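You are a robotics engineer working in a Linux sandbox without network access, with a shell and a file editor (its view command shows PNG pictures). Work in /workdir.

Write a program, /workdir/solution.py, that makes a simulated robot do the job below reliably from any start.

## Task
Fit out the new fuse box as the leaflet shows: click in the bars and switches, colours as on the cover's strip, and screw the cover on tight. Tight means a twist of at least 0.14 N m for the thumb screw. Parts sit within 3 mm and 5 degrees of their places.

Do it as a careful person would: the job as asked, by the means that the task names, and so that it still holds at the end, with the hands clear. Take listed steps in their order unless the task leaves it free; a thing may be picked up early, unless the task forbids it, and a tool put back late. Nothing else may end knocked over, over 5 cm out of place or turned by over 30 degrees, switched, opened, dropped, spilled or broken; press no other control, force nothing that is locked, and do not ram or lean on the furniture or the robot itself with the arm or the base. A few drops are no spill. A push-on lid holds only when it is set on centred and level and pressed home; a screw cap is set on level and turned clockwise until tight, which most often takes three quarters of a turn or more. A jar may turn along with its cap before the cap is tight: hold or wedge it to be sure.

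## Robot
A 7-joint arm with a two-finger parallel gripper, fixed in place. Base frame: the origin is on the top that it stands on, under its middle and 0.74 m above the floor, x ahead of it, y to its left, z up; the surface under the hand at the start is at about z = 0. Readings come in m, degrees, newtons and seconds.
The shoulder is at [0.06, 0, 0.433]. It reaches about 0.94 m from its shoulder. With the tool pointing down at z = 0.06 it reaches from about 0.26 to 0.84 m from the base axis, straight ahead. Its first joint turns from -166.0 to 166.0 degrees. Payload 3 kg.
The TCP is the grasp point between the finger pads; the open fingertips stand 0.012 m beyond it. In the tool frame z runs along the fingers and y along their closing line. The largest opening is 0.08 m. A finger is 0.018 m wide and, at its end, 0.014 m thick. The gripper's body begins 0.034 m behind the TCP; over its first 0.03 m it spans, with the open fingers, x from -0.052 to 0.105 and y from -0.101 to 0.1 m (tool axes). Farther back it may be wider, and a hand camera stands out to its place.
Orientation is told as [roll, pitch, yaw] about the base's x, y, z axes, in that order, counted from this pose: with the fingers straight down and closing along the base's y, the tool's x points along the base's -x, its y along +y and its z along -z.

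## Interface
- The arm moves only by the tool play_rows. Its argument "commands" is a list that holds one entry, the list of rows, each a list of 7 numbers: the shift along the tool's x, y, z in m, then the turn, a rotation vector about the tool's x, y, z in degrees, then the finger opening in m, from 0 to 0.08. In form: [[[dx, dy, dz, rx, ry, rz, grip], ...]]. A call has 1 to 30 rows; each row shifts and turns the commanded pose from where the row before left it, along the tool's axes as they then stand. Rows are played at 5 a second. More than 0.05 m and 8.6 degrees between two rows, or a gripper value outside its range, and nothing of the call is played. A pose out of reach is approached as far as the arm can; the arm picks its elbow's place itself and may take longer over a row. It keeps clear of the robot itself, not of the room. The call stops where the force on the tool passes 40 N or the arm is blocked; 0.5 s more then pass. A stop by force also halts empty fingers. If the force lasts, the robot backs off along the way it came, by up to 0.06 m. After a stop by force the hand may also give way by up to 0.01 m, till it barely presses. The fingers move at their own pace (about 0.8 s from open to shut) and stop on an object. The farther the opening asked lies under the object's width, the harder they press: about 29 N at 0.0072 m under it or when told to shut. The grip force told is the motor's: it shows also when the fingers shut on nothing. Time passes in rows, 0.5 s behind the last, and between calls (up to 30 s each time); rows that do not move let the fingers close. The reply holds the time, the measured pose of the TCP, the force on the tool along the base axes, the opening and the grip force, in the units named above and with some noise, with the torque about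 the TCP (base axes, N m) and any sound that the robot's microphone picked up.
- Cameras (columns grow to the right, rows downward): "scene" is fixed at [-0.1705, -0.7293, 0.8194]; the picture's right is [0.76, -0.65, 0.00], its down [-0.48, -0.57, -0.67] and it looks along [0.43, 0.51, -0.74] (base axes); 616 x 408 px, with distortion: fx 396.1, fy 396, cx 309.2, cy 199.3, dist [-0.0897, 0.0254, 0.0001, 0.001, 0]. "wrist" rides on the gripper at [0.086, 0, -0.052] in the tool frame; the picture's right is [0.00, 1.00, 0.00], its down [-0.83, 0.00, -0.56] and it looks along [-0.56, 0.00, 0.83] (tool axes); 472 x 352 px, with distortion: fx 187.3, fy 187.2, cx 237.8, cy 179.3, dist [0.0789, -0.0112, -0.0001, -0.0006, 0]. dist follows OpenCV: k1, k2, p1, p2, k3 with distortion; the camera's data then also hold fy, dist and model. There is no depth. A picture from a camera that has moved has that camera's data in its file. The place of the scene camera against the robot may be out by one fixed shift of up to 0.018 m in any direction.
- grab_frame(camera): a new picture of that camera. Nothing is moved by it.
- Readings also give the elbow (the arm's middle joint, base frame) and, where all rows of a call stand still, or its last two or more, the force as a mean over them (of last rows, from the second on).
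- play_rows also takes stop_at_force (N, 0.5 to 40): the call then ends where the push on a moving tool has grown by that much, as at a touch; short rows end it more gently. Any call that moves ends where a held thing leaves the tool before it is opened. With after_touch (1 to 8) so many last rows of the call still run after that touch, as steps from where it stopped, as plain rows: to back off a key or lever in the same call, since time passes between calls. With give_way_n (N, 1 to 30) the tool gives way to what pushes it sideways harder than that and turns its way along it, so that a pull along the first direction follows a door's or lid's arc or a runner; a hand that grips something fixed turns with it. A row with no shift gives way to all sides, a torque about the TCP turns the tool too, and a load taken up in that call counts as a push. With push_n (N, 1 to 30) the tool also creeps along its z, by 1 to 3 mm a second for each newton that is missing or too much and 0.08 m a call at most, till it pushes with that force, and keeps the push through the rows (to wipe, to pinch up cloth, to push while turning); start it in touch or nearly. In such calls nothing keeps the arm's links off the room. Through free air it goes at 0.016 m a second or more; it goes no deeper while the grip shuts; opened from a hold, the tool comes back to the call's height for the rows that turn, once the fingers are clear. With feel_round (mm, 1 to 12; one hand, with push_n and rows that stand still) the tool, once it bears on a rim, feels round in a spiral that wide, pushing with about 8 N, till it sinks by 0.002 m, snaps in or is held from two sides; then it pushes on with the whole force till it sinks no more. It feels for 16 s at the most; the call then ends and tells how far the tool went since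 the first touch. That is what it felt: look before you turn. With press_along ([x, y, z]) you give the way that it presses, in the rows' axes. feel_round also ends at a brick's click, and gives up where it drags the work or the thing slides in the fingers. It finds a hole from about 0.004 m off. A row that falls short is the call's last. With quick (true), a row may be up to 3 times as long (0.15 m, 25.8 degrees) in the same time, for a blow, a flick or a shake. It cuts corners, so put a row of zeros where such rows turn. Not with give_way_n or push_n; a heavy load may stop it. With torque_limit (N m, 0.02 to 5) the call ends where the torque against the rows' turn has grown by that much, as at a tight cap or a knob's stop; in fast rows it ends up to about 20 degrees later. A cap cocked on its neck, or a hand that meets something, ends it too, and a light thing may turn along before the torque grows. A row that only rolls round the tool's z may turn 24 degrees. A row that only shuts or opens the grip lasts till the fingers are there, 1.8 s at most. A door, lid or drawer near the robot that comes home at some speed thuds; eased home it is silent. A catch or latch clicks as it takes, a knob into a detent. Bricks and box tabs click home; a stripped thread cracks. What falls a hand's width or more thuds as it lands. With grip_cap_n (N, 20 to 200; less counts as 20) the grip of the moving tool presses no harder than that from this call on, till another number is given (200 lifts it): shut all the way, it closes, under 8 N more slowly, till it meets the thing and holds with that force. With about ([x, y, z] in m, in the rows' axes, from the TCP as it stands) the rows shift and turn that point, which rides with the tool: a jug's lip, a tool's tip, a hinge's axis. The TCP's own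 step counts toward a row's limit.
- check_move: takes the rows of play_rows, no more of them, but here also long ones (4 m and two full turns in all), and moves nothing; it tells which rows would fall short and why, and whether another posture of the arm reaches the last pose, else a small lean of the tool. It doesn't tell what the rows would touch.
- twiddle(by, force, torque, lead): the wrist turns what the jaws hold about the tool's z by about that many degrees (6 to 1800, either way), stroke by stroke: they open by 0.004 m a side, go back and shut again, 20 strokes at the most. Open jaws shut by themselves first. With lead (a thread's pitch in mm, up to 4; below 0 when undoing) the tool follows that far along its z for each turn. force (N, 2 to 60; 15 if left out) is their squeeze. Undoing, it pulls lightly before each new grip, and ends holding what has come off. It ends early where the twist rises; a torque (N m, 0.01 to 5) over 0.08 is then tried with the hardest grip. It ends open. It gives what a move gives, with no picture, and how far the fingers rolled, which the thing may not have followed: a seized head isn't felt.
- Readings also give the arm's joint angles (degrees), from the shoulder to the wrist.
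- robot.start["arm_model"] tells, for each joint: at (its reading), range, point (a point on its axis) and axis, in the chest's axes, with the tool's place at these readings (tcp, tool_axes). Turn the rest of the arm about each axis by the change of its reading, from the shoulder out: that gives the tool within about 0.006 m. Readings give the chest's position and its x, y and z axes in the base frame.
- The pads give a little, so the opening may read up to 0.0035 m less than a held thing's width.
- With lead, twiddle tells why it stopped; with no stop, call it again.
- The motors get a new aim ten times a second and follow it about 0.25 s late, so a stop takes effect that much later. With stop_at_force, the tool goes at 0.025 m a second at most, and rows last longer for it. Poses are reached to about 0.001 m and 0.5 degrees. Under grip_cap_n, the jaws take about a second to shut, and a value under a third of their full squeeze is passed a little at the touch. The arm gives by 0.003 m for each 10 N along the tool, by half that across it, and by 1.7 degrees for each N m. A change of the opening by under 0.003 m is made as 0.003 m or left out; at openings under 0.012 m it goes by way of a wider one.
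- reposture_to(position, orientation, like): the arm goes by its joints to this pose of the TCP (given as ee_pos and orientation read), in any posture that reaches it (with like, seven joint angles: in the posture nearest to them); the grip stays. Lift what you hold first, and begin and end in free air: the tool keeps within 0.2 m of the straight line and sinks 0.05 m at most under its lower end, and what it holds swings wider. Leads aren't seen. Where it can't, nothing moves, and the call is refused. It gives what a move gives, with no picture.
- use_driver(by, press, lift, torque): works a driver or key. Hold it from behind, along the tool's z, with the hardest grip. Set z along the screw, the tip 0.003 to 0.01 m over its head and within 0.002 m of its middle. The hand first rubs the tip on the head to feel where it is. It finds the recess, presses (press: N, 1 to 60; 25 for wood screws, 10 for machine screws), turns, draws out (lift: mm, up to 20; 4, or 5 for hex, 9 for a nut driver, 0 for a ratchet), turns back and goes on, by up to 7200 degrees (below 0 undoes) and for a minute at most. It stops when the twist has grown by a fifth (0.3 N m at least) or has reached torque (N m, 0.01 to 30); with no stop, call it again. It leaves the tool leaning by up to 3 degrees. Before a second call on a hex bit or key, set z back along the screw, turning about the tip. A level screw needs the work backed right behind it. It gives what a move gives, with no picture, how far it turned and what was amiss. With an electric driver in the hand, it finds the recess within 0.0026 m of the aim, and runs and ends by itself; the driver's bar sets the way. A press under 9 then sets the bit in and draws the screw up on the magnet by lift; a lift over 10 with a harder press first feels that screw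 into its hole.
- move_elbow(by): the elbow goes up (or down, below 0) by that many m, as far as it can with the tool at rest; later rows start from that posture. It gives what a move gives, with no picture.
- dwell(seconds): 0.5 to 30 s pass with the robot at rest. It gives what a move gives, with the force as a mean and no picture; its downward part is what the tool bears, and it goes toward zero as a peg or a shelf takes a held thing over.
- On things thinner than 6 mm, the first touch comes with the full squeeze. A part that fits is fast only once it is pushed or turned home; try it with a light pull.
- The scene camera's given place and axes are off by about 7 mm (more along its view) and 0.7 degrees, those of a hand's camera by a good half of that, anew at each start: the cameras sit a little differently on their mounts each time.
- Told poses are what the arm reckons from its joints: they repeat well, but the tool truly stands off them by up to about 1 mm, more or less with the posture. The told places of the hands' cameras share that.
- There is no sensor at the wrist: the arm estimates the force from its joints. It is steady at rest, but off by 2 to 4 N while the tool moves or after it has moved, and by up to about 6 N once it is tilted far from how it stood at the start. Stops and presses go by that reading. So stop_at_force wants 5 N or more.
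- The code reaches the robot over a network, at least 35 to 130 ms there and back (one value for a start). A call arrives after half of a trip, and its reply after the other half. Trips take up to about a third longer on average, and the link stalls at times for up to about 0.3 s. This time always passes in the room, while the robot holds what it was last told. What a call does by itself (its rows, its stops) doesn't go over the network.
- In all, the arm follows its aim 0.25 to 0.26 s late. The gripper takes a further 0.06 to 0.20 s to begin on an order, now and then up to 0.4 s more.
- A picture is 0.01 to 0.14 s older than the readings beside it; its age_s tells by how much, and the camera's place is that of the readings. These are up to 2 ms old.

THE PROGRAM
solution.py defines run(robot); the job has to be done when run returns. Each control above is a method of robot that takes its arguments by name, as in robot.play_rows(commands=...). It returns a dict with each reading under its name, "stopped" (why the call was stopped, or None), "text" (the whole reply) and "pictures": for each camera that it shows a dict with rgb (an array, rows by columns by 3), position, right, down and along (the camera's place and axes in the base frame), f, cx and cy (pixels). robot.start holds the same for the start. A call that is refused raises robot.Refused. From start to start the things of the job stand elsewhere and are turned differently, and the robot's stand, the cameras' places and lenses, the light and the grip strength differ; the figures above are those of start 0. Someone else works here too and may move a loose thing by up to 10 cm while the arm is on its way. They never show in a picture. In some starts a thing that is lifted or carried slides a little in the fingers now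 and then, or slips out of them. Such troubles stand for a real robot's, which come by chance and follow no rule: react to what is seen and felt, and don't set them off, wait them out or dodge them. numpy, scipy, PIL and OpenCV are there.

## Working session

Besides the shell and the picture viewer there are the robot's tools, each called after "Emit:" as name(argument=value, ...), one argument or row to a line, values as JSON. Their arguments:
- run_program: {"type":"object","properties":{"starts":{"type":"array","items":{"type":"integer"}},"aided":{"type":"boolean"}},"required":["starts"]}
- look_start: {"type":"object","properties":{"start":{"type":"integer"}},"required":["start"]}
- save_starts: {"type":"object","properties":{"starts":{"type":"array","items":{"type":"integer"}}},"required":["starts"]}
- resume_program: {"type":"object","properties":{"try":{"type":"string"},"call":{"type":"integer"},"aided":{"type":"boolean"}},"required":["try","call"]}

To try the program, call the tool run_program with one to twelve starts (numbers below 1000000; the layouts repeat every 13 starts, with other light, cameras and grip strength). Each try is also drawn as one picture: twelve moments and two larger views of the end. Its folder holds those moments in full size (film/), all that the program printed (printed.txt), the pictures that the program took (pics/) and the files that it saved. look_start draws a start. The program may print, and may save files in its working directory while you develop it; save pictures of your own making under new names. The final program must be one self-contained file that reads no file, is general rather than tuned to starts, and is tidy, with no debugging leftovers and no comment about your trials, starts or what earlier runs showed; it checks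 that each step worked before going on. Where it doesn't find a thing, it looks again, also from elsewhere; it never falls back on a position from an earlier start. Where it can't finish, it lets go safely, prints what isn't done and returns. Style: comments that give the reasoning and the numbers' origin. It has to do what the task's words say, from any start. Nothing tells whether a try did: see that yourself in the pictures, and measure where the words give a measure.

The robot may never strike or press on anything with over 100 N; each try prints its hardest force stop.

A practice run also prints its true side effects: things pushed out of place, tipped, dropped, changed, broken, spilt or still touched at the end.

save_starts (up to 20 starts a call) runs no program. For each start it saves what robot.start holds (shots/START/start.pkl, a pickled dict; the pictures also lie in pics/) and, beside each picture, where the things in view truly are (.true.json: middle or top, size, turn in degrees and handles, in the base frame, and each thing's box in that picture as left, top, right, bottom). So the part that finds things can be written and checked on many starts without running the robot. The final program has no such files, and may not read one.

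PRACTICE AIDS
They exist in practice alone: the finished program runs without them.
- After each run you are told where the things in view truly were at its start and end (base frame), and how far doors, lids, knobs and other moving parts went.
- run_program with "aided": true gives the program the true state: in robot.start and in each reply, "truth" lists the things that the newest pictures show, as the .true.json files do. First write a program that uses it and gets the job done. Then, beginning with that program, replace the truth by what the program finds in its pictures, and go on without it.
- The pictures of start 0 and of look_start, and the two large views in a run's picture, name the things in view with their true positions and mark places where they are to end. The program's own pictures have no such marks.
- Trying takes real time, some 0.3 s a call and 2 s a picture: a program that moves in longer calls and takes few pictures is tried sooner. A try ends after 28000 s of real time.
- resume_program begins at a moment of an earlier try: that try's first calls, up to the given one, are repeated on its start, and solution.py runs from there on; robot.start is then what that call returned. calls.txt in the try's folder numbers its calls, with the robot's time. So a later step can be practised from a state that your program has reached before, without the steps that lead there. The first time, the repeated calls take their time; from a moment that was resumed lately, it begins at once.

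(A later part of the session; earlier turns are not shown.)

Emit:
run_program(
  starts=[26,27,28,29,30,31,32,33,34,35,36,37],
)

```text
start 26: the program ran to its end; ended at 1767 s after 876 calls; force stops 3, the hardest at 66 N; side effects: none; picture: runs/025_start26/film.png
truly, at the start (base frame, m): back box middle [0.283, -0.075, 0.038], turned -92.0 degrees; front cover middle [0.204, 0.331, 0.025], turned -80.0 degrees; busbar middle [0.417, -0.097, 0.012], turned -86.0 degrees; earth bar middle [0.465, 0.087, 0.015], turned -67.0 degrees; neutral bar middle [0.354, 0.273, 0.015], turned -72.0 degrees; mains isolator middle [0.219, -0.296, 0.035], turned -86.0 degrees; trip unit middle [0.358, -0.303, 0.035], turned -90.0 degrees; black circuit breaker middle [0.359, -0.4, 0.035], turned -85.0 degrees; blue circuit breaker middle [0.103, -0.344, 0.035], turned -75.0 degrees; blue circuit breaker middle [0.289, -0.533, 0.035], turned -78.0 degrees; black circuit breaker middle [0.193, -0.444, 0.035], turned -85.0 degrees; yellow circuit breaker middle [0.355, -0.353, 0.035], turned -79.0 degrees; blue circuit breaker middle [0.168, -0.534, 0.035], turned -107.0 degrees; orange circuit breaker middle [0.438, -0.461, 0.035], turned -108.0 degrees; green circuit breaker middle [0.148, -0.394, 0.035], turned -93.0 degrees; thumb screw middle [0.442, -0.237, 0.023], turned -85.0 degrees
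truly, at the end (base frame, m): back box middle [0.358, 0.039, 0.038], turned -95.0 degrees; front cover middle [0.359, 0.039, 0.071], turned -95.0 degrees; mains isolator middle [0.35, -0.051, 0.066], turned -95.0 degrees; trip unit middle [0.353, -0.015, 0.066], turned -95.0 degrees; black circuit breaker middle [0.36, 0.066, 0.066], turned -95.0 degrees; blue circuit breaker middle [0.364, 0.102, 0.066], turned -95.0 degrees; blue circuit breaker middle [0.357, 0.03, 0.066], turned -95.0 degrees; black circuit breaker middle [0.356, 0.012, 0.066], turned -95.0 degrees; yellow circuit breaker middle [0.362, 0.083, 0.066], turned -95.0 degrees; blue circuit breaker middle [0.359, 0.048, 0.066], turned -95.0 degrees; orange circuit breaker middle [0.365, 0.119, 0.066], turned -95.0 degrees; green circuit breaker middle [0.367, 0.137, 0.066], turned -95.0 degrees; thumb screw middle [0.346, -0.094, 0.08], turned 4.0 degrees; screw rack middle [0.444, -0.263, 0.011], turned -85.0 degrees; leaflet middle [0.608, -0.103, 0.133], turned -89.0 degrees

start 27: the program ran to its end; ended at 620 s after 323 calls; force stops 4, the hardest at 50 N; side effects: none; picture: runs/025_start27/film.png
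truly, at the start (base frame, m): back box middle [0.232, -0.077, 0.038], turned -91.0 degrees; front cover middle [0.18, 0.33, 0.025], turned -69.0 degrees; busbar middle [0.404, -0.108, 0.012], turned -86.0 degrees; earth bar middle [0.369, 0.19, 0.015], turned -126.0 degrees; neutral bar middle [0.375, 0.279, 0.015], turned -116.0 degrees; mains isolator middle [0.157, -0.307, 0.035], turned -89.0 degrees; trip unit middle [0.309, -0.297, 0.035], turned -102.0 degrees; black circuit breaker middle [0.441, -0.38, 0.035], turned -83.0 degrees; blue circuit breaker middle [0.207, -0.362, 0.035], turned -91.0 degrees; blue circuit breaker middle [0.388, -0.507, 0.035], turned -69.0 degrees; black circuit breaker middle [0.172, -0.446, 0.035], turned -82.0 degrees; yellow circuit breaker middle [0.331, -0.375, 0.035], turned -91.0 degrees; blue circuit breaker middle [0.222, -0.53, 0.035], turned -66.0 degrees; orange circuit breaker middle [0.293, -0.447, 0.035], turned -98.0 degrees; green circuit breaker middle [0.168, -0.4, 0.035], turned -85.0 degrees; thumb screw middle [0.457, -0.184, 0.023], turned -75.0 degrees
truly, at the end (base frame, m): back box middle [0.272, -0.019, 0.038], turned -92.0 degrees; front cover middle [0.136, 0.442, 0.025], turned -69.0 degrees; busbar middle [0.555, -0.349, 0.012], turned -121.0 degrees; earth bar middle [0.49, 0.221, 0.015], turned -91.0 degrees; neutral bar middle [0.376, 0.339, 0.015], turned -151.0 degrees; mains isolator middle [0.157, -0.307, 0.035], turned -89.0 degrees; trip unit middle [0.309, -0.297, 0.035], turned -102.0 degrees; black circuit breaker middle [0.441, -0.38, 0.035], turned -83.0 degrees; blue circuit breaker middle [0.207, -0.362, 0.035], turned -91.0 degrees; blue circuit breaker middle [0.388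, -0.507, 0.035], turned -69.0 degrees; black circuit breaker middle [0.172, -0.446, 0.035], turned -82.0 degrees; yellow circuit breaker middle [0.331, -0.375, 0.035], turned -91.0 degrees; blue circuit breaker middle [0.222, -0.53, 0.035], turned -66.0 degrees; orange circuit breaker middle [0.293, -0.447, 0.035], turned -98.0 degrees; green circuit breaker middle [0.168, -0.4, 0.035], turned -85.0 degrees; thumb screw middle [0.457, -0.184, 0.023], turned -75.0 degrees
Not done: bringing the box within reach and all after it, because it did not come out right.

start 28: the program ran to its end; ended at 1424 s after 729 calls; force stops 1, the hardest at 40 N; side effects: none; picture: runs/025_start28/film.png
truly, at the start (base frame, m): back box middle [0.536, 0.214, 0.038], turned -140.0 degrees; front cover middle [0.738, 0.525, 0.025], turned -114.0 degrees; busbar middle [0.663, 0.105, 0.012], turned -111.0 degrees; earth bar middle [0.776, 0.225, 0.015], turned -130.0 degrees; neutral bar middle [0.868, 0.227, 0.015], turned -134.0 degrees; mains isolator middle [0.362, 0.077, 0.035], turned -137.0 degrees; trip unit middle [0.435, -0.002, 0.035], turned -123.0 degrees; black circuit breaker middle [0.537, -0.122, 0.035], turned -162.0 degrees; blue circuit breaker middle [0.238, 0.093, 0.035], turned -118.0 degrees; blue circuit breaker middle [0.374, -0.249, 0.035], turned -110.0 degrees; black circuit breaker middle [0.277, -0.049, 0.035], turned -132.0 degrees; yellow circuit breaker middle [0.39, -0.099, 0.035], turned -144.0 degrees; blue circuit breaker middle [0.222, -0.124, 0.035], turned -105.0 degrees; orange circuit breaker middle [0.335, -0.135, 0.035], turned -139.0 degrees; green circuit breaker middle [0.323, -0.007, 0.035], turned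 -122.0 degrees; thumb screw middle [0.625, -0.032, 0.023], turned -140.0 degrees
truly, at the end (base frame, m): back box middle [0.534, 0.213, 0.038], turned -140.0 degrees; front cover middle [0.535, 0.213, 0.071], turned -140.0 degrees; mains isolator middle [0.466, 0.155, 0.066], turned -140.0 degrees; trip unit middle [0.493, 0.178, 0.066], turned -140.0 degrees; black circuit breaker middle [0.514, 0.195, 0.066], turned -140.0 degrees; blue circuit breaker middle [0.541, 0.218, 0.066], turned -140.0 degrees; blue circuit breaker middle [0.527, 0.207, 0.066], turned -140.0 degrees; black circuit breaker middle [0.555, 0.23, 0.066], turned -140.0 degrees; yellow circuit breaker middle [0.568, 0.242, 0.066], turned -140.0 degrees; blue circuit breaker middle [0.582, 0.253, 0.066], turned -140.0 degrees; orange circuit breaker middle [0.596, 0.265, 0.066], turned -140.0 degrees; green circuit breaker middle [0.61, 0.277, 0.066], turned -140.0 degrees; thumb screw middle [0.635, 0.298, 0.08], turned -103.0 degrees; thumb screw middle [0.432, 0.127, 0.08], turned -138.0 degrees; screw rack middle [0.606, -0.048, 0.011], turned -140.0 degrees; leaflet middle [0.852, -0.035, 0.133], turned -132.0 degrees

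start 29: the program ran to its end; ended at 717 s after 395 calls; force stops 0; side effects: none; picture: runs/025_start29/film.png
truly, at the start (base frame, m): back box middle [0.253, -0.144, 0.038], turned -86.0 degrees; front cover middle [0.236, 0.234, 0.025], turned -75.0 degrees; busbar middle [0.427, -0.162, 0.012], turned -106.0 degrees; earth bar middle [0.421, -0.012, 0.015], turned -118.0 degrees; neutral bar middle [0.499, 0.062, 0.015], turned -108.0 degrees; mains isolator middle [0.172, -0.387, 0.035], turned -96.0 degrees; trip unit middle [0.284, -0.395, 0.035], turned -110.0 degrees; black circuit breaker middle [0.373, -0.502, 0.035], turned -83.0 degrees; blue circuit breaker middle [0.16, -0.452, 0.035], turned -72.0 degrees; blue circuit breaker middle [0.443, -0.604, 0.035], turned -51.0 degrees; black circuit breaker middle [0.179, -0.536, 0.035], turned -96.0 degrees; yellow circuit breaker middle [0.387, -0.445, 0.035], turned -107.0 degrees; blue circuit breaker middle [0.079, -0.578, 0.035], turned -96.0 degrees; orange circuit breaker middle [0.291, -0.594, 0.035], turned -102.0 degrees; green circuit breaker middle [0.21, -0.497, 0.035], turned -90.0 degrees; thumb screw middle [0.45, -0.295, 0.023], turned -57.0 degrees
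truly, at the end (base frame, m): back box middle [0.351, 0.08, 0.038], turned -85.0 degrees; front cover middle [0.255, 0.363, 0.025], turned 5.0 degrees; busbar middle [0.488, -0.402, 0.012], turned -25.0 degrees; earth bar middle [0.515, 0.136, 0.015], turned -55.0 degrees; neutral bar middle [0.416, 0.025, 0.033], turned -85.0 degrees; mains isolator middle [0.172, -0.387, 0.035], turned -96.0 degrees; trip unit middle [0.284, -0.395, 0.035], turned -110.0 degrees; black circuit breaker middle [0.373, -0.502, 0.035], turned -83.0 degrees; blue circuit breaker middle [0.16, -0.452, 0.035], turned -72.0 degrees; blue circuit breaker middle [0.443, -0.604, 0.035], turned -51.0 degrees; black circuit breaker middle [0.179, -0.536, 0.035], turned -96.0 degrees; yellow circuit breaker middle [0.387, -0.445, 0.035], turned -107.0 degrees; blue circuit breaker middle [0.079, -0.578, 0.035], turned -96.0 degrees; orange circuit breaker middle [0.291, -0.594, 0.035], turned -102.0 degrees; green circuit breaker middle [0.21, -0.497, 0.035], turned -90.0 degrees; thumb screw middle [0.45, -0.295, 0.023], turned -57.0 degrees
Not done: the earth bar and all after it, because the earth bar does not get to its place.

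start 30: the program ran to its end; ended at 1488 s after 685 calls; force stops 2, the hardest at 48 N; side effects: none; picture: runs/025_start30/film.png
truly, at the start (base frame, m): back box middle [0.267, -0.059, 0.038], turned -99.0 degrees; front cover middle [0.198, 0.318, 0.025], turned -72.0 degrees; busbar middle [0.438, 0.006, 0.012], turned -90.0 degrees; earth bar middle [0.487, 0.1, 0.015], turned -93.0 degrees; neutral bar middle [0.403, 0.257, 0.015], turned -105.0 degrees; mains isolator middle [0.211, -0.293, 0.035], turned -93.0 degrees; trip unit middle [0.34, -0.296, 0.035], turned -93.0 degrees; black circuit breaker middle [0.312, -0.403, 0.035], turned -85.0 degrees; blue circuit breaker middle [0.128, -0.351, 0.035], turned -85.0 degrees; blue circuit breaker middle [0.451, -0.485, 0.035], turned -111.0 degrees; black circuit breaker middle [0.316, -0.489, 0.035], turned -78.0 degrees; yellow circuit breaker middle [0.359, -0.353, 0.035], turned -80.0 degrees; blue circuit breaker middle [0.122, -0.503, 0.035], turned -73.0 degrees; orange circuit breaker middle [0.416, -0.431, 0.035], turned -90.0 degrees; green circuit breaker middle [0.137, -0.41, 0.035], turned -119.0 degrees; thumb screw middle [0.477, -0.153, 0.023], turned -96.0 degrees
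truly, at the end (base frame, m): back box middle [0.361, 0.095, 0.038], turned -98.0 degrees; front cover middle [0.361, 0.095, 0.071], turned -98.0 degrees; mains isolator middle [0.348, 0.005, 0.066], turned -98.0 degrees; trip unit middle [0.353, 0.042, 0.066], turned -98.0 degrees; black circuit breaker middle [0.357, 0.068, 0.066], turned -98.0 degrees; blue circuit breaker middle [0.36, 0.086, 0.066], turned -98.0 degrees; blue circuit breaker middle [0.362, 0.104, 0.066], turned -98.0 degrees; black circuit breaker middle [0.365, 0.122, 0.066], turned -98.0 degrees; yellow circuit breaker middle [0.367, 0.14, 0.066], turned -99.0 degrees; blue circuit breaker middle [0.37, 0.157, 0.066], turned -98.0 degrees; orange circuit breaker middle [0.372, 0.175, 0.066], turned -98.0 degrees; green circuit breaker middle [0.375, 0.193, 0.066], turned -98.0 degrees; thumb screw middle [0.342, -0.037, 0.08], turned -3.0 degrees; screw rack middle [0.474, -0.178, 0.011], turned -95.0 degrees; leaflet middle [0.63, -0.061, 0.133], turned -89.0 degrees

start 31: the program ran to its end; ended at 57 s after 24 calls; force stops 0; side effects: none; picture: runs/025_start31/film.png
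truly, at the start (base frame, m): back box middle [0.258, -0.158, 0.038], turned -103.0 degrees; front cover middle [0.242, 0.252, 0.025], turned -108.0 degrees; busbar middle [0.431, -0.155, 0.012], turned -84.0 degrees; earth bar middle [0.433, 0.02, 0.015], turned -59.0 degrees; neutral bar middle [0.479, 0.135, 0.015], turned -119.0 degrees; mains isolator middle [0.149, -0.389, 0.035], turned -108.0 degrees; trip unit middle [0.253, -0.392, 0.035], turned -90.0 degrees; black circuit breaker middle [0.399, -0.491, 0.035], turned -87.0 degrees; blue circuit breaker middle [0.222, -0.455, 0.035], turned -93.0 degrees; blue circuit breaker middle [0.422, -0.602, 0.035], turned -120.0 degrees; black circuit breaker middle [0.112, -0.501, 0.035], turned -122.0 degrees; yellow circuit breaker middle [0.408, -0.445, 0.035], turned -101.0 degrees; blue circuit breaker middle [0.236, -0.622, 0.035], turned -105.0 degrees; orange circuit breaker middle [0.31, -0.532, 0.035], turned -86.0 degrees; green circuit breaker middle [0.21, -0.508, 0.035], turned -91.0 degrees; thumb screw middle [0.433, -0.275, 0.023], turned -90.0 degrees
truly, at the end (base frame, m): back box middle [0.258, -0.158, 0.038], turned -103.0 degrees; front cover middle [0.242, 0.252, 0.025], turned -108.0 degrees; busbar middle [0.431, -0.155, 0.012], turned -84.0 degrees; earth bar middle [0.433, 0.02, 0.015], turned -59.0 degrees; mains isolator middle [0.149, -0.389, 0.035], turned -108.0 degrees; trip unit middle [0.253, -0.392, 0.035], turned -90.0 degrees; black circuit breaker middle [0.399, -0.491, 0.035], turned -87.0 degrees; blue circuit breaker middle [0.222, -0.455, 0.035], turned -93.0 degrees; blue circuit breaker middle [0.422, -0.602, 0.035], turned -120.0 degrees; black circuit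 breaker middle [0.112, -0.501, 0.035], turned -122.0 degrees; yellow circuit breaker middle [0.408, -0.445, 0.035], turned -101.0 degrees; blue circuit breaker middle [0.236, -0.622, 0.035], turned -105.0 degrees; orange circuit breaker middle [0.31, -0.532, 0.035], turned -86.0 degrees; green circuit breaker middle [0.21, -0.508, 0.035], turned -91.0 degrees; thumb screw middle [0.433, -0.275, 0.023], turned -90.0 degrees; thumb screw middle [0.434, -0.325, 0.023], turned -90.0 degrees
Not done: finding the kit and all after it, because the arm was stopped on its way.

start 32: the program ran to its end; ended at 970 s after 549 calls; force stops 2, the hardest at 40 N; side effects: none; picture: runs/025_start32/film.png
truly, at the start (base frame, m): back box middle [0.288, -0.173, 0.038], turned -92.0 degrees; front cover middle [0.22, 0.187, 0.025], turned -83.0 degrees; busbar middle [0.425, -0.134, 0.012], turned -84.0 degrees; earth bar middle [0.378, 0.095, 0.015], turned -90.0 degrees; neutral bar middle [0.426, 0.094, 0.015], turned -98.0 degrees; mains isolator middle [0.084, -0.285, 0.035], turned -57.0 degrees; trip unit middle [0.346, -0.393, 0.035], turned -91.0 degrees; black circuit breaker middle [0.343, -0.492, 0.035], turned -80.0 degrees; blue circuit breaker middle [0.09, -0.38, 0.035], turned -84.0 degrees; blue circuit breaker middle [0.416, -0.588, 0.035], turned -105.0 degrees; black circuit breaker middle [0.103, -0.445, 0.035], turned -113.0 degrees; yellow circuit breaker middle [0.243, -0.419, 0.035], turned -81.0 degrees; blue circuit breaker middle [0.266, -0.642, 0.035], turned -114.0 degrees; orange circuit breaker middle [0.461, -0.435, 0.035], turned -73.0 degrees; green circuit breaker middle [0.121, -0.521, 0.035], turned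 -122.0 degrees; thumb screw middle [0.45, -0.287, 0.023], turned -97.0 degrees
truly, at the end (base frame, m): back box middle [0.284, -0.278, 0.038], turned -93.0 degrees; front cover middle [0.285, -0.278, 0.071], turned -93.0 degrees; mains isolator middle [0.279, -0.368, 0.066], turned -93.0 degrees; trip unit middle [0.281, -0.333, 0.066], turned -93.0 degrees; black circuit breaker middle [0.286, -0.251, 0.066], turned -93.0 degrees; blue circuit breaker middle [0.284, -0.287, 0.066], turned -93.0 degrees; blue circuit breaker middle [0.285, -0.269, 0.066], turned -93.0 degrees; black circuit breaker middle [0.283, -0.305, 0.066], turned -93.0 degrees; yellow circuit breaker middle [0.287, -0.233, 0.066], turned -93.0 degrees; blue circuit breaker middle [0.288, -0.215, 0.066], turned -93.0 degrees; orange circuit breaker middle [0.289, -0.198, 0.066], turned -93.0 degrees; green circuit breaker middle [0.29, -0.179, 0.066], turned -93.0 degrees; thumb screw middle [0.45, -0.287, 0.023], turned -97.0 degrees; thumb screw middle [0.444, -0.337, 0.023], turned -97.0 degrees; screw rack middle [0.447, -0.312, 0.011], turned -97.0 degrees; leaflet middle [0.602, -0.091, 0.133], turned -89.0 degrees
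Not done: a thumb screw and all after it, because there is no way to move the thumb screw to a free spot.

start 33: the program ran to its end; ended at 1851 s after 1139 calls; force stops 4, the hardest at 49 N; side effects: none; picture: runs/025_start33/film.png
truly, at the start (base frame, m): back box middle [0.248, -0.047, 0.038], turned -80.0 degrees; front cover middle [0.188, 0.345, 0.025], turned -76.0 degrees; busbar middle [0.456, -0.023, 0.012], turned -90.0 degrees; earth bar middle [0.352, 0.208, 0.015], turned -56.0 degrees; neutral bar middle [0.452, 0.174, 0.015], turned -95.0 degrees; mains isolator middle [0.23, -0.301, 0.035], turned -93.0 degrees; trip unit middle [0.342, -0.277, 0.035], turned -77.0 degrees; black circuit breaker middle [0.316, -0.392, 0.035], turned -83.0 degrees; blue circuit breaker middle [0.128, -0.258, 0.035], turned -91.0 degrees; blue circuit breaker middle [0.368, -0.528, 0.035], turned -111.0 degrees; black circuit breaker middle [0.187, -0.445, 0.035], turned -76.0 degrees; yellow circuit breaker middle [0.429, -0.366, 0.035], turned -76.0 degrees; blue circuit breaker middle [0.159, -0.52, 0.035], turned -115.0 degrees; orange circuit breaker middle [0.307, -0.45, 0.035], turned -100.0 degrees; green circuit breaker middle [0.103, -0.324, 0.035], turned -114.0 degrees; thumb screw middle [0.439, -0.228, 0.023], turned -97.0 degrees
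truly, at the end (base frame, m): back box middle [0.323, 0.166, 0.038], turned -74.0 degrees; front cover middle [0.323, 0.167, 0.071], turned -74.0 degrees; mains isolator middle [0.348, 0.08, 0.066], turned -73.0 degrees; trip unit middle [0.338, 0.115, 0.066], turned -74.0 degrees; black circuit breaker middle [0.331, 0.14, 0.066], turned -74.0 degrees; blue circuit breaker middle [0.305, 0.227, 0.066], turned -73.0 degrees; blue circuit breaker middle [0.32, 0.175, 0.066], turned -74.0 degrees; black circuit breaker middle [0.315, 0.192, 0.066], turned -74.0 degrees; yellow circuit breaker middle [0.31, 0.209, 0.066], turned -74.0 degrees; blue circuit breaker middle [0.325, 0.158, 0.066], turned -74.0 degrees; orange circuit breaker middle [0.3, 0.244, 0.066], turned -73.0 degrees; green circuit breaker middle [0.295, 0.261, 0.066], turned -73.0 degrees; thumb screw middle [0.36, 0.039, 0.08], turned 29.0 degrees; leaflet middle [0.613, -0.016, 0.133], turned -80.0 degrees; screw rack middle [0.435, -0.253, 0.011], turned -97.0 degrees

start 34: the program ran to its end; ended at 1608 s after 775 calls; force stops 5, the hardest at 59 N; side effects: none; picture: runs/025_start34/film.png
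truly, at the start (base frame, m): back box middle [0.251, -0.047, 0.038], turned -84.0 degrees; front cover middle [0.206, 0.328, 0.025], turned -72.0 degrees; busbar middle [0.42, -0.011, 0.012], turned -94.0 degrees; earth bar middle [0.412, 0.139, 0.015], turned -121.0 degrees; neutral bar middle [0.376, 0.24, 0.015], turned -91.0 degrees; mains isolator middle [0.156, -0.259, 0.035], turned -87.0 degrees; trip unit middle [0.304, -0.267, 0.035], turned -103.0 degrees; black circuit breaker middle [0.334, -0.4, 0.035], turned -95.0 degrees; blue circuit breaker middle [0.209, -0.328, 0.035], turned -97.0 degrees; blue circuit breaker middle [0.434, -0.444, 0.035], turned -76.0 degrees; black circuit breaker middle [0.085, -0.342, 0.035], turned -119.0 degrees; yellow circuit breaker middle [0.309, -0.352, 0.035], turned -87.0 degrees; blue circuit breaker middle [0.217, -0.508, 0.035], turned -57.0 degrees; orange circuit breaker middle [0.232, -0.445, 0.035], turned -91.0 degrees; green circuit breaker middle [0.209, -0.406, 0.035], turned -96.0 degrees; thumb screw middle [0.441, -0.179, 0.023], turned -66.0 degrees
truly, at the end (base frame, m): back box middle [0.36, 0.093, 0.038], turned -84.0 degrees; front cover middle [0.36, 0.094, 0.071], turned -84.0 degrees; mains isolator middle [0.37, 0.004, 0.066], turned -84.0 degrees; trip unit middle [0.366, 0.04, 0.066], turned -84.0 degrees; black circuit breaker middle [0.357, 0.12, 0.066], turned -84.0 degrees; blue circuit breaker middle [0.361, 0.084, 0.066], turned -84.0 degrees; blue circuit breaker middle [0.359, 0.102, 0.066], turned -84.0 degrees; black circuit breaker middle [0.362, 0.066, 0.066], turned -84.0 degrees; yellow circuit breaker middle [0.355, 0.138, 0.066], turned -84.0 degrees; blue circuit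 breaker middle [0.353, 0.156, 0.066], turned -84.0 degrees; orange circuit breaker middle [0.351, 0.174, 0.066], turned -84.0 degrees; green circuit breaker middle [0.349, 0.192, 0.066], turned -83.0 degrees; thumb screw middle [0.374, -0.039, 0.08], turned 46.0 degrees; screw rack middle [0.451, -0.202, 0.011], turned -65.0 degrees; leaflet middle [0.61, -0.001, 0.133], turned -89.0 degrees

start 35: the program ran to its end; ended at 1633 s after 764 calls; force stops 3, the hardest at 71 N; side effects: none; picture: runs/025_start35/film.png
truly, at the start (base frame, m): back box middle [0.26, -0.056, 0.038], turned -85.0 degrees; front cover middle [0.183, 0.343, 0.025], turned -100.0 degrees; busbar middle [0.426, -0.038, 0.012], turned -89.0 degrees; earth bar middle [0.44, 0.101, 0.015], turned -81.0 degrees; neutral bar middle [0.446, 0.262, 0.015], turned -67.0 degrees; mains isolator middle [0.156, -0.284, 0.035], turned -115.0 degrees; trip unit middle [0.35, -0.281, 0.035], turned -104.0 degrees; black circuit breaker middle [0.387, -0.398, 0.035], turned -108.0 degrees; blue circuit breaker middle [0.179, -0.359, 0.035], turned -96.0 degrees; blue circuit breaker middle [0.321, -0.516, 0.035], turned -77.0 degrees; black circuit breaker middle [0.127, -0.432, 0.035], turned -89.0 degrees; yellow circuit breaker middle [0.297, -0.346, 0.035], turned -90.0 degrees; blue circuit breaker middle [0.194, -0.534, 0.035], turned -128.0 degrees; orange circuit breaker middle [0.29, -0.45, 0.035], turned -92.0 degrees; green circuit breaker middle [0.21, -0.397, 0.035], turned -90.0 degrees; thumb screw middle [0.44, -0.183, 0.023], turned -95.0 degrees
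truly, at the end (base frame, m): back box middle [0.316, 0.171, 0.038], turned -85.0 degrees; front cover middle [0.316, 0.171, 0.071], turned -85.0 degrees; mains isolator middle [0.324, 0.081, 0.066], turned -85.0 degrees; trip unit middle [0.321, 0.116, 0.066], turned -85.0 degrees; black circuit breaker middle [0.318, 0.143, 0.066], turned -84.0 degrees; blue circuit breaker middle [0.317, 0.161, 0.066], turned -84.0 degrees; blue circuit breaker middle [0.31, 0.233, 0.066], turned -85.0 degrees; black circuit breaker middle [0.313, 0.198, 0.066], turned -85.0 degrees; yellow circuit breaker middle [0.312, 0.215, 0.066], turned -85.0 degrees; blue circuit breaker middle [0.315, 0.18, 0.066], turned -85.0 degrees; orange circuit breaker middle [0.308, 0.251, 0.066], turned -85.0 degrees; green circuit breaker middle [0.307, 0.269, 0.066], turned -85.0 degrees; thumb screw middle [0.328, 0.038, 0.08], turned 12.0 degrees; leaflet middle [0.6, -0.077, 0.133], turned -85.0 degrees; screw rack middle [0.438, -0.208, 0.011], turned -95.0 degrees

start 36: the program ran to its end; ended at 1685 s after 820 calls; force stops 4, the hardest at 48 N; side effects: none; picture: runs/025_start36/film.png
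truly, at the start (base frame, m): back box middle [0.271, -0.038, 0.038], turned -95.0 degrees; front cover middle [0.18, 0.336, 0.025], turned -66.0 degrees; busbar middle [0.437, -0.069, 0.012], turned -74.0 degrees; earth bar middle [0.449, 0.126, 0.015], turned -68.0 degrees; neutral bar middle [0.421, 0.278, 0.015], turned -91.0 degrees; mains isolator middle [0.198, -0.266, 0.035], turned -98.0 degrees; trip unit middle [0.347, -0.292, 0.035], turned -100.0 degrees; black circuit breaker middle [0.438, -0.393, 0.035], turned -85.0 degrees; blue circuit breaker middle [0.205, -0.341, 0.035], turned -79.0 degrees; blue circuit breaker middle [0.304, -0.538, 0.035], turned -99.0 degrees; black circuit breaker middle [0.096, -0.401, 0.035], turned -55.0 degrees; yellow circuit breaker middle [0.318, -0.378, 0.035], turned -65.0 degrees; blue circuit breaker middle [0.321, -0.481, 0.035], turned -91.0 degrees; orange circuit breaker middle [0.196, -0.472, 0.035], turned -51.0 degrees; green circuit breaker middle [0.195, -0.405, 0.035], turned -92.0 degrees; thumb screw middle [0.437, -0.192, 0.023], turned -91.0 degrees
truly, at the end (base frame, m): back box middle [0.343, 0.107, 0.038], turned -94.0 degrees; front cover middle [0.344, 0.106, 0.071], turned -94.0 degrees; mains isolator middle [0.337, 0.017, 0.066], turned -94.0 degrees; trip unit middle [0.34, 0.053, 0.066], turned -94.0 degrees; black circuit breaker middle [0.342, 0.08, 0.066], turned -93.0 degrees; blue circuit breaker middle [0.343, 0.098, 0.066], turned -93.0 degrees; blue circuit breaker middle [0.348, 0.17, 0.066], turned -94.0 degrees; black circuit breaker middle [0.345, 0.134, 0.066], turned -93.0 degrees; yellow circuit breaker middle [0.346, 0.152, 0.066], turned -94.0 degrees; blue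 circuit breaker middle [0.344, 0.116, 0.066], turned -94.0 degrees; orange circuit breaker middle [0.349, 0.188, 0.066], turned -94.0 degrees; green circuit breaker middle [0.35, 0.206, 0.066], turned -94.0 degrees; thumb screw middle [0.352, 0.24, 0.08], turned -21.0 degrees; thumb screw middle [0.335, -0.026, 0.08], turned -12.0 degrees; screw rack middle [0.436, -0.217, 0.011], turned -91.0 degrees; leaflet middle [0.599, -0.103, 0.133], turned -86.0 degrees

start 37: the program ran to its end; ended at 1332 s after 828 calls; force stops 2, the hardest at 46 N; side effects: none; picture: runs/025_start37/film.png
truly, at the start (base frame, m): back box middle [0.338, 0.251, 0.038], turned 5.0 degrees; front cover middle [-0.02, 0.281, 0.025], turned -8.0 degrees; busbar middle [0.356, 0.42, 0.012], turned -7.0 degrees; earth bar middle [0.151, 0.447, 0.015], turned -17.0 degrees; neutral bar middle [0.053, 0.475, 0.015], turned -1.0 degrees; mains isolator middle [0.589, 0.138, 0.035], turned -16.0 degrees; trip unit middle [0.597, 0.274, 0.035], turned 12.0 degrees; black circuit breaker middle [0.648, 0.443, 0.035], turned 18.0 degrees; blue circuit breaker middle [0.66, 0.151, 0.035], turned -3.0 degrees; blue circuit breaker middle [0.838, 0.336, 0.035], turned 14.0 degrees; black circuit breaker middle [0.745, 0.183, 0.035], turned -15.0 degrees; yellow circuit breaker middle [0.668, 0.316, 0.035], turned -7.0 degrees; blue circuit breaker middle [0.793, 0.33, 0.035], turned 0.0 degrees; orange circuit breaker middle [0.723, 0.444, 0.035], turned -25.0 degrees; green circuit breaker middle [0.699, 0.209, 0.035], turned 0.0 degrees; thumb screw middle [0.535, 0.451, 0.023], turned 1.0 degrees
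truly, at the end (base frame, m): back box middle [0.338, 0.25, 0.038], turned 5.0 degrees; front cover middle [0.423, -0.002, 0.025], turned 4.0 degrees; busbar middle [0.323, 0.215, 0.03], turned 5.0 degrees; earth bar middle [0.273, 0.305, 0.033], turned 5.0 degrees; neutral bar middle [0.393, 0.315, 0.033], turned 5.0 degrees; mains isolator middle [0.427, 0.271, 0.067], turned 5.0 degrees; trip unit middle [0.393, 0.255, 0.066], turned 5.0 degrees; black circuit breaker middle [0.366, 0.253, 0.066], turned 5.0 degrees; blue circuit breaker middle [0.348, 0.251, 0.066], turned 5.0 degrees; blue circuit breaker middle [0.278, 0.245, 0.066], turned 5.0 degrees; black circuit breaker middle [0.313, 0.248, 0.066], turned 5.0 degrees; yellow circuit breaker middle [0.295, 0.246, 0.066], turned 5.0 degrees; blue circuit breaker middle [0.331, 0.25, 0.066], turned 5.0 degrees; orange circuit breaker middle [0.26, 0.243, 0.067], turned 5.0 degrees; green circuit breaker middle [0.242, 0.242, 0.067], turned 5.0 degrees; thumb screw middle [0.535, 0.451, 0.023], turned 1.0 degrees
Not done: the cover and all after it, because the cover is not in the fingers.
```

```bash
cd /workdir; ls runs | tail -12; dev/lq 025_start31 260 | tail -12; echo; dev/lq 025_start27 200 | sed -n 18,130p
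```

```text
025_start26
025_start27
025_start28
025_start29
025_start30
025_start31
025_start32
025_start33
025_start34
025_start35
025_start36
025_start37
 0 survey
 18 untwist
 20 > repostu {'position': [0.0016363414037001646, 0.41592509344262285, 0.39999999999999997], 'orientation': [0.024979120940399033, 24.94998516604118, 97.97502087905958], 'like': [97.98773358212134, -10, 0, 145, 0, 45, 0.018239003771384432]} [1.5 415.9 399.9] 
 23 SHORT [296 -205.7 193 -78 162.2 0 ] [293.3 -208.2 195.4 -77.9 162.2 -0.3] [26.1, -17.1, -82.2, 168.0, -51.0, 21.9, -58.2] clock: 56.1 ee_pos: [0.2933, -0.2082, 0.1954] orientation: [-0.2, 0.0, 51.3] ft_force: [-0.1, 1.7, 1.1] ft_torque: [-0.33, -0.14, -0.0
 23 TROUBLE the arm was stopped on its way
 24 END photos 9 cpu 36 clock 56.9

 134 shift_cover cover@[179.9 329.8 0 0 0 -68.8] [355 120 45.1 0 0 -91 ] [box@[262.4 -28.4 0.1 0 0 -91 ],box@[293.3 21.1 0.1 0 0 -91 ],box@[324.2 70.5 0.1 0 0 -91 ]] [stand@[0 0 0 0 0 0.],box@[231.6 -
 141 grip [-129.7 -10.9 28.3 0.1 0.1 90.1] w 40.9 q [80.3, 41.1, 0.3, 137.3, -7.1, 1.4, 66.3]
 142 > {'saf': 30} [79 558.4 28.4] F [0.4, -0.2, -0.2] w 40.9 
 144 find_again cover@[135.7 441.5 -1.1 0.3 0.5 -68.9]
 148 set_aside busbar@[404.1 -108.7 0 0 0 -86.3] [321.3 138.6 17.6 0 0 -91 ] [box@[262.4 -28.4 0.1 0 0 -91 ],box@[293.3 21.1 0.1 0 0 -91 ],box@[324.2 70.5 0.1 0 0 -91 ]]
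 155 grip [-0.3 -0.2 25.6 0.3 -0.2 -180 ] w 1.1 q [-18.3, 42.2, 13.3, 139.5, 84.0, -9.2, -186.2]
 155 put_down busbar@[554.1 -348.7 0 0 0 -121 ]
 155 untwist
 157 > repostu {'position': [0.46043044090039237, -0.12671014955526427, 0.4], 'orientation': [0.006274179103381591, 0.012002816784357157, 93.7744509926233], 'like': [-17.55918676710913, -10, 0, 145, 0
 165 set_aside earth bar@[369 191.3 0 0 0 -126.8] [416 179 17.5 0 0 -91 ] [box@[262.4 -28.4 0.1 0 0 -91 ],box@[293.3 21.1 0.1 0 0 -91 ],box@[324.2 70.5 0.1 0 0 -91 ]]
 172 grip [-0.5 0.6 14.6 0 -0.2 -179.9] w 11.4 q [29.8, 41.8, 4.3, 149.7, 13.5, -11.7, -34.3]
 172 put_down earth bar@[489 221.3 0 0 0 -91 ]
 180 set_aside neutral bar@[375.4 278.4 0 0 0 -116.5] [414 59 17.5 0 0 -91 ] [box@[262.4 -28.4 0.1 0 0 -91 ],box@[293.3 21.1 0.1 0 0 -91 ],box@[324.2 70.5 0.1 0 0 -91 ]]
 187 grip [-0.5 0.2 15.2 -0.3 0.2 -180 ] w 11.4 q [42.8, 42.5, 1.0, 140.9, 11.7, -3.8, -31.9]
 187 put_down neutral bar@[375.4 338.4 0 0 0 -151 ]
 202 grip [-120.4 83.4 46 0.3 0.1 -180 ] w 2.9 q [-7.8, 39.5, 21.6, 165.5, 32.0, -26.5, -109.1]
 203 > {'saf': 30} [321.9 50.2 45.6] F [2.1, 7.5, 15.8] w 3.1 STOP touch
 205 find_again box@[236.7 -68.5 -1.4 0.4 0.3 -90.9]
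 209 merit -79 box@[237.4 -70.7 0 0 0 -91.1]
 210 place_box
 210 untwist
 212 > repostu {'position': [0.45141228523795285, -0.15230371947133603, 0.4], 'orientation': [-0.1312607452025461, 0.024943452804656402, -21.249321904185663], 'like': [-21.261672548185498, -10, 0, 145
 219 grip [-121 83.8 46.1 0.2 0 -179.9] w 2.9 q [37.6, 43.5, -32.3, 162.1, -48.0, -29.5, -32.1]
 220 > {'saf': 30} [324.1 52.1 45.6] F [2.4, -0.2, 5.0] w 3.1 STOP the force on the tool passed its limit at 40 N (the readings are from after the stop); the c 
 222 find_again box@[237.8 -67.1 -0.5 0 0 -91.2]
 222 untwist
 223 SHORT [472.1 81.2 400 126 -128.4 0.1] [323.3 51.2 150.7 126 -128.4 0.1] [-15.5, 5.3, 12.2, 173.7, -48.0, 1.6, -44.2] clock: 429.3 ee_pos: [0.3233, 0.0512, 0.1507] orientation: [0.0, 0.1, 88.9] ft
 224 > repostu {'position': [0.4720725355592132, 0.08121714989951927, 0.4], 'orientation': [-0.024999997624327655, 0.09998363756159018, 88.92499999762433], 'like': [11.149762548899302, -10, 0, 145, 0,
 228 merit -79 box@[238.2 -67.6 0 0 0 -91.3]
 229 place_box
 236 grip [-119.8 83.5 46 0.2 0 -180 ] w 2.9 q [-11.7, 41.5, 28.5, 162.7, 43.7, -27.4, -118.8]
 237 > {'saf': 30} [326.2 55.2 45.4] F [3.8, 5.1, -1.1] w 3.1 STOP touch
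 239 find_again box@[240.5 -63 -0.7 0.1 -0.2 -91.1]
 239 untwist
 240 SHORT [471.4 84.4 400 126 -128.5 0.5] [325.9 53.7 251.8 -126.1 128.3 0 ] [142.4, 52.8, -111.3, 173.5, 64.5, 55.3, -119.3] clock: 463.4 ee_pos: [0.3259, 0.0537, 0.2518] orientation: [-0.1, -0.1, 8
 241 > repostu {'position': [0.4714378659401091, 0.08437347018256855, 0.4], 'orientation': [-0.18122856210052649, 0.24374079285353342, 88.85624089074089], 'like': [11.588962697804414, -10, 0, 145, 0, 
 245 merit -79 box@[240.7 -63.8 0 0 0 -91.4]
 246 place_box
 253 grip [-119.7 83.5 46.5 -0.1 0 -179.9] w 2.9 q [3.7, 36.7, 10.5, 165.8, 15.9, -22.8, -91.5]
 254 > {'saf': 30} [333.3 66.6 46 ] F [3.3, 7.4, 0.4] w 2.9 STOP touch
 256 find_again box@[246.9 -51.1 -0.3 -0.1 -0.1 -91.4]
 260 merit -78 box@[247.1 -52.8 0 0 0 -91.4]
 261 place_box
 268 grip [-119.1 83.5 45.9 0.3 -0.2 -180 ] w 2.9 q [5.4, 36.4, 11.5, 164.2, 19.6, -21.0, -92.4]
 269 > {'saf': 30} [333.5 66.8 46 ] F [0.4, 1.2, 2.5] w 2.9 STOP the force on the tool passed its limit at 40 N (the readings are from after the stop); the c 
 271 find_again box@[247.4 -50.4 -0.2 0.1 0.1 -91.2]
 275 merit -78 box@[247.5 -50.8 0 0 0 -91.1]
 276 place_box
 283 grip [-119.6 83.7 45.4 0.3 -0.2 -180 ] w 2.9 q [4.4, 36.8, 13.8, 163.7, 23.8, -21.3, -95.7]
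 284 > {'saf': 30} [343.3 80.2 45 ] F [1.7, 3.9, 0.9] w 2.9 STOP touch
 286 find_again box@[257 -37.4 -0.6 0.1 -0.1 -91.3]
 290 merit -74 box@[256.9 -39 0 0 0 -91.3]
 291 place_box
 298 grip [-119.9 83.9 46.5 0 0 -179.9] w 2.9 q [0.8, 37.8, 21.2, 160.4, 38.9, -20.6, -107.8]
 299 > {'saf': 30} [347.3 84.9 45.2] F [2.4, 2.3, -3.5] w 2.9 STOP the force on the tool passed its limit at 50 N (the readings are from after the stop); the c 
 301 find_again box@[260.5 -33 -1.2 -0.1 -0.1 -91.4]
 305 merit -72 box@[261.3 -33.7 0 0 0 -91.3]
 306 place_box
 313 grip [-120.7 83.6 45.9 0.2 -0.2 -180 ] w 2.9 q [38.5, 36.4, -5.7, 145.5, 115.7, 3.7, -170.4]
 314 > {'saf': 30} [358.9 99.6 45.9] F [1.5, 4.2, 1.5] w 2.9 STOP the force on the tool passed its limit at 40 N (the readings are from after the stop); the c 
 316 find_again box@[271.7 -18.5 -0.1 0 0 -91.7]
 316 untwist
 318 > repostu {'position': [0.45854695917770316, 0.13251536261960803, 0.4], 'orientation': [0.10000000000000014, 0.09999999999996834, 88.275], 'like': [18.39177190606645, -10, 0, 145, 0, 45, -69.8831
 322 merit -66 box@[271.8 -19.7 0 0 0 -91.8]
 323 END photos 59 cpu 181 clock 620.0
```

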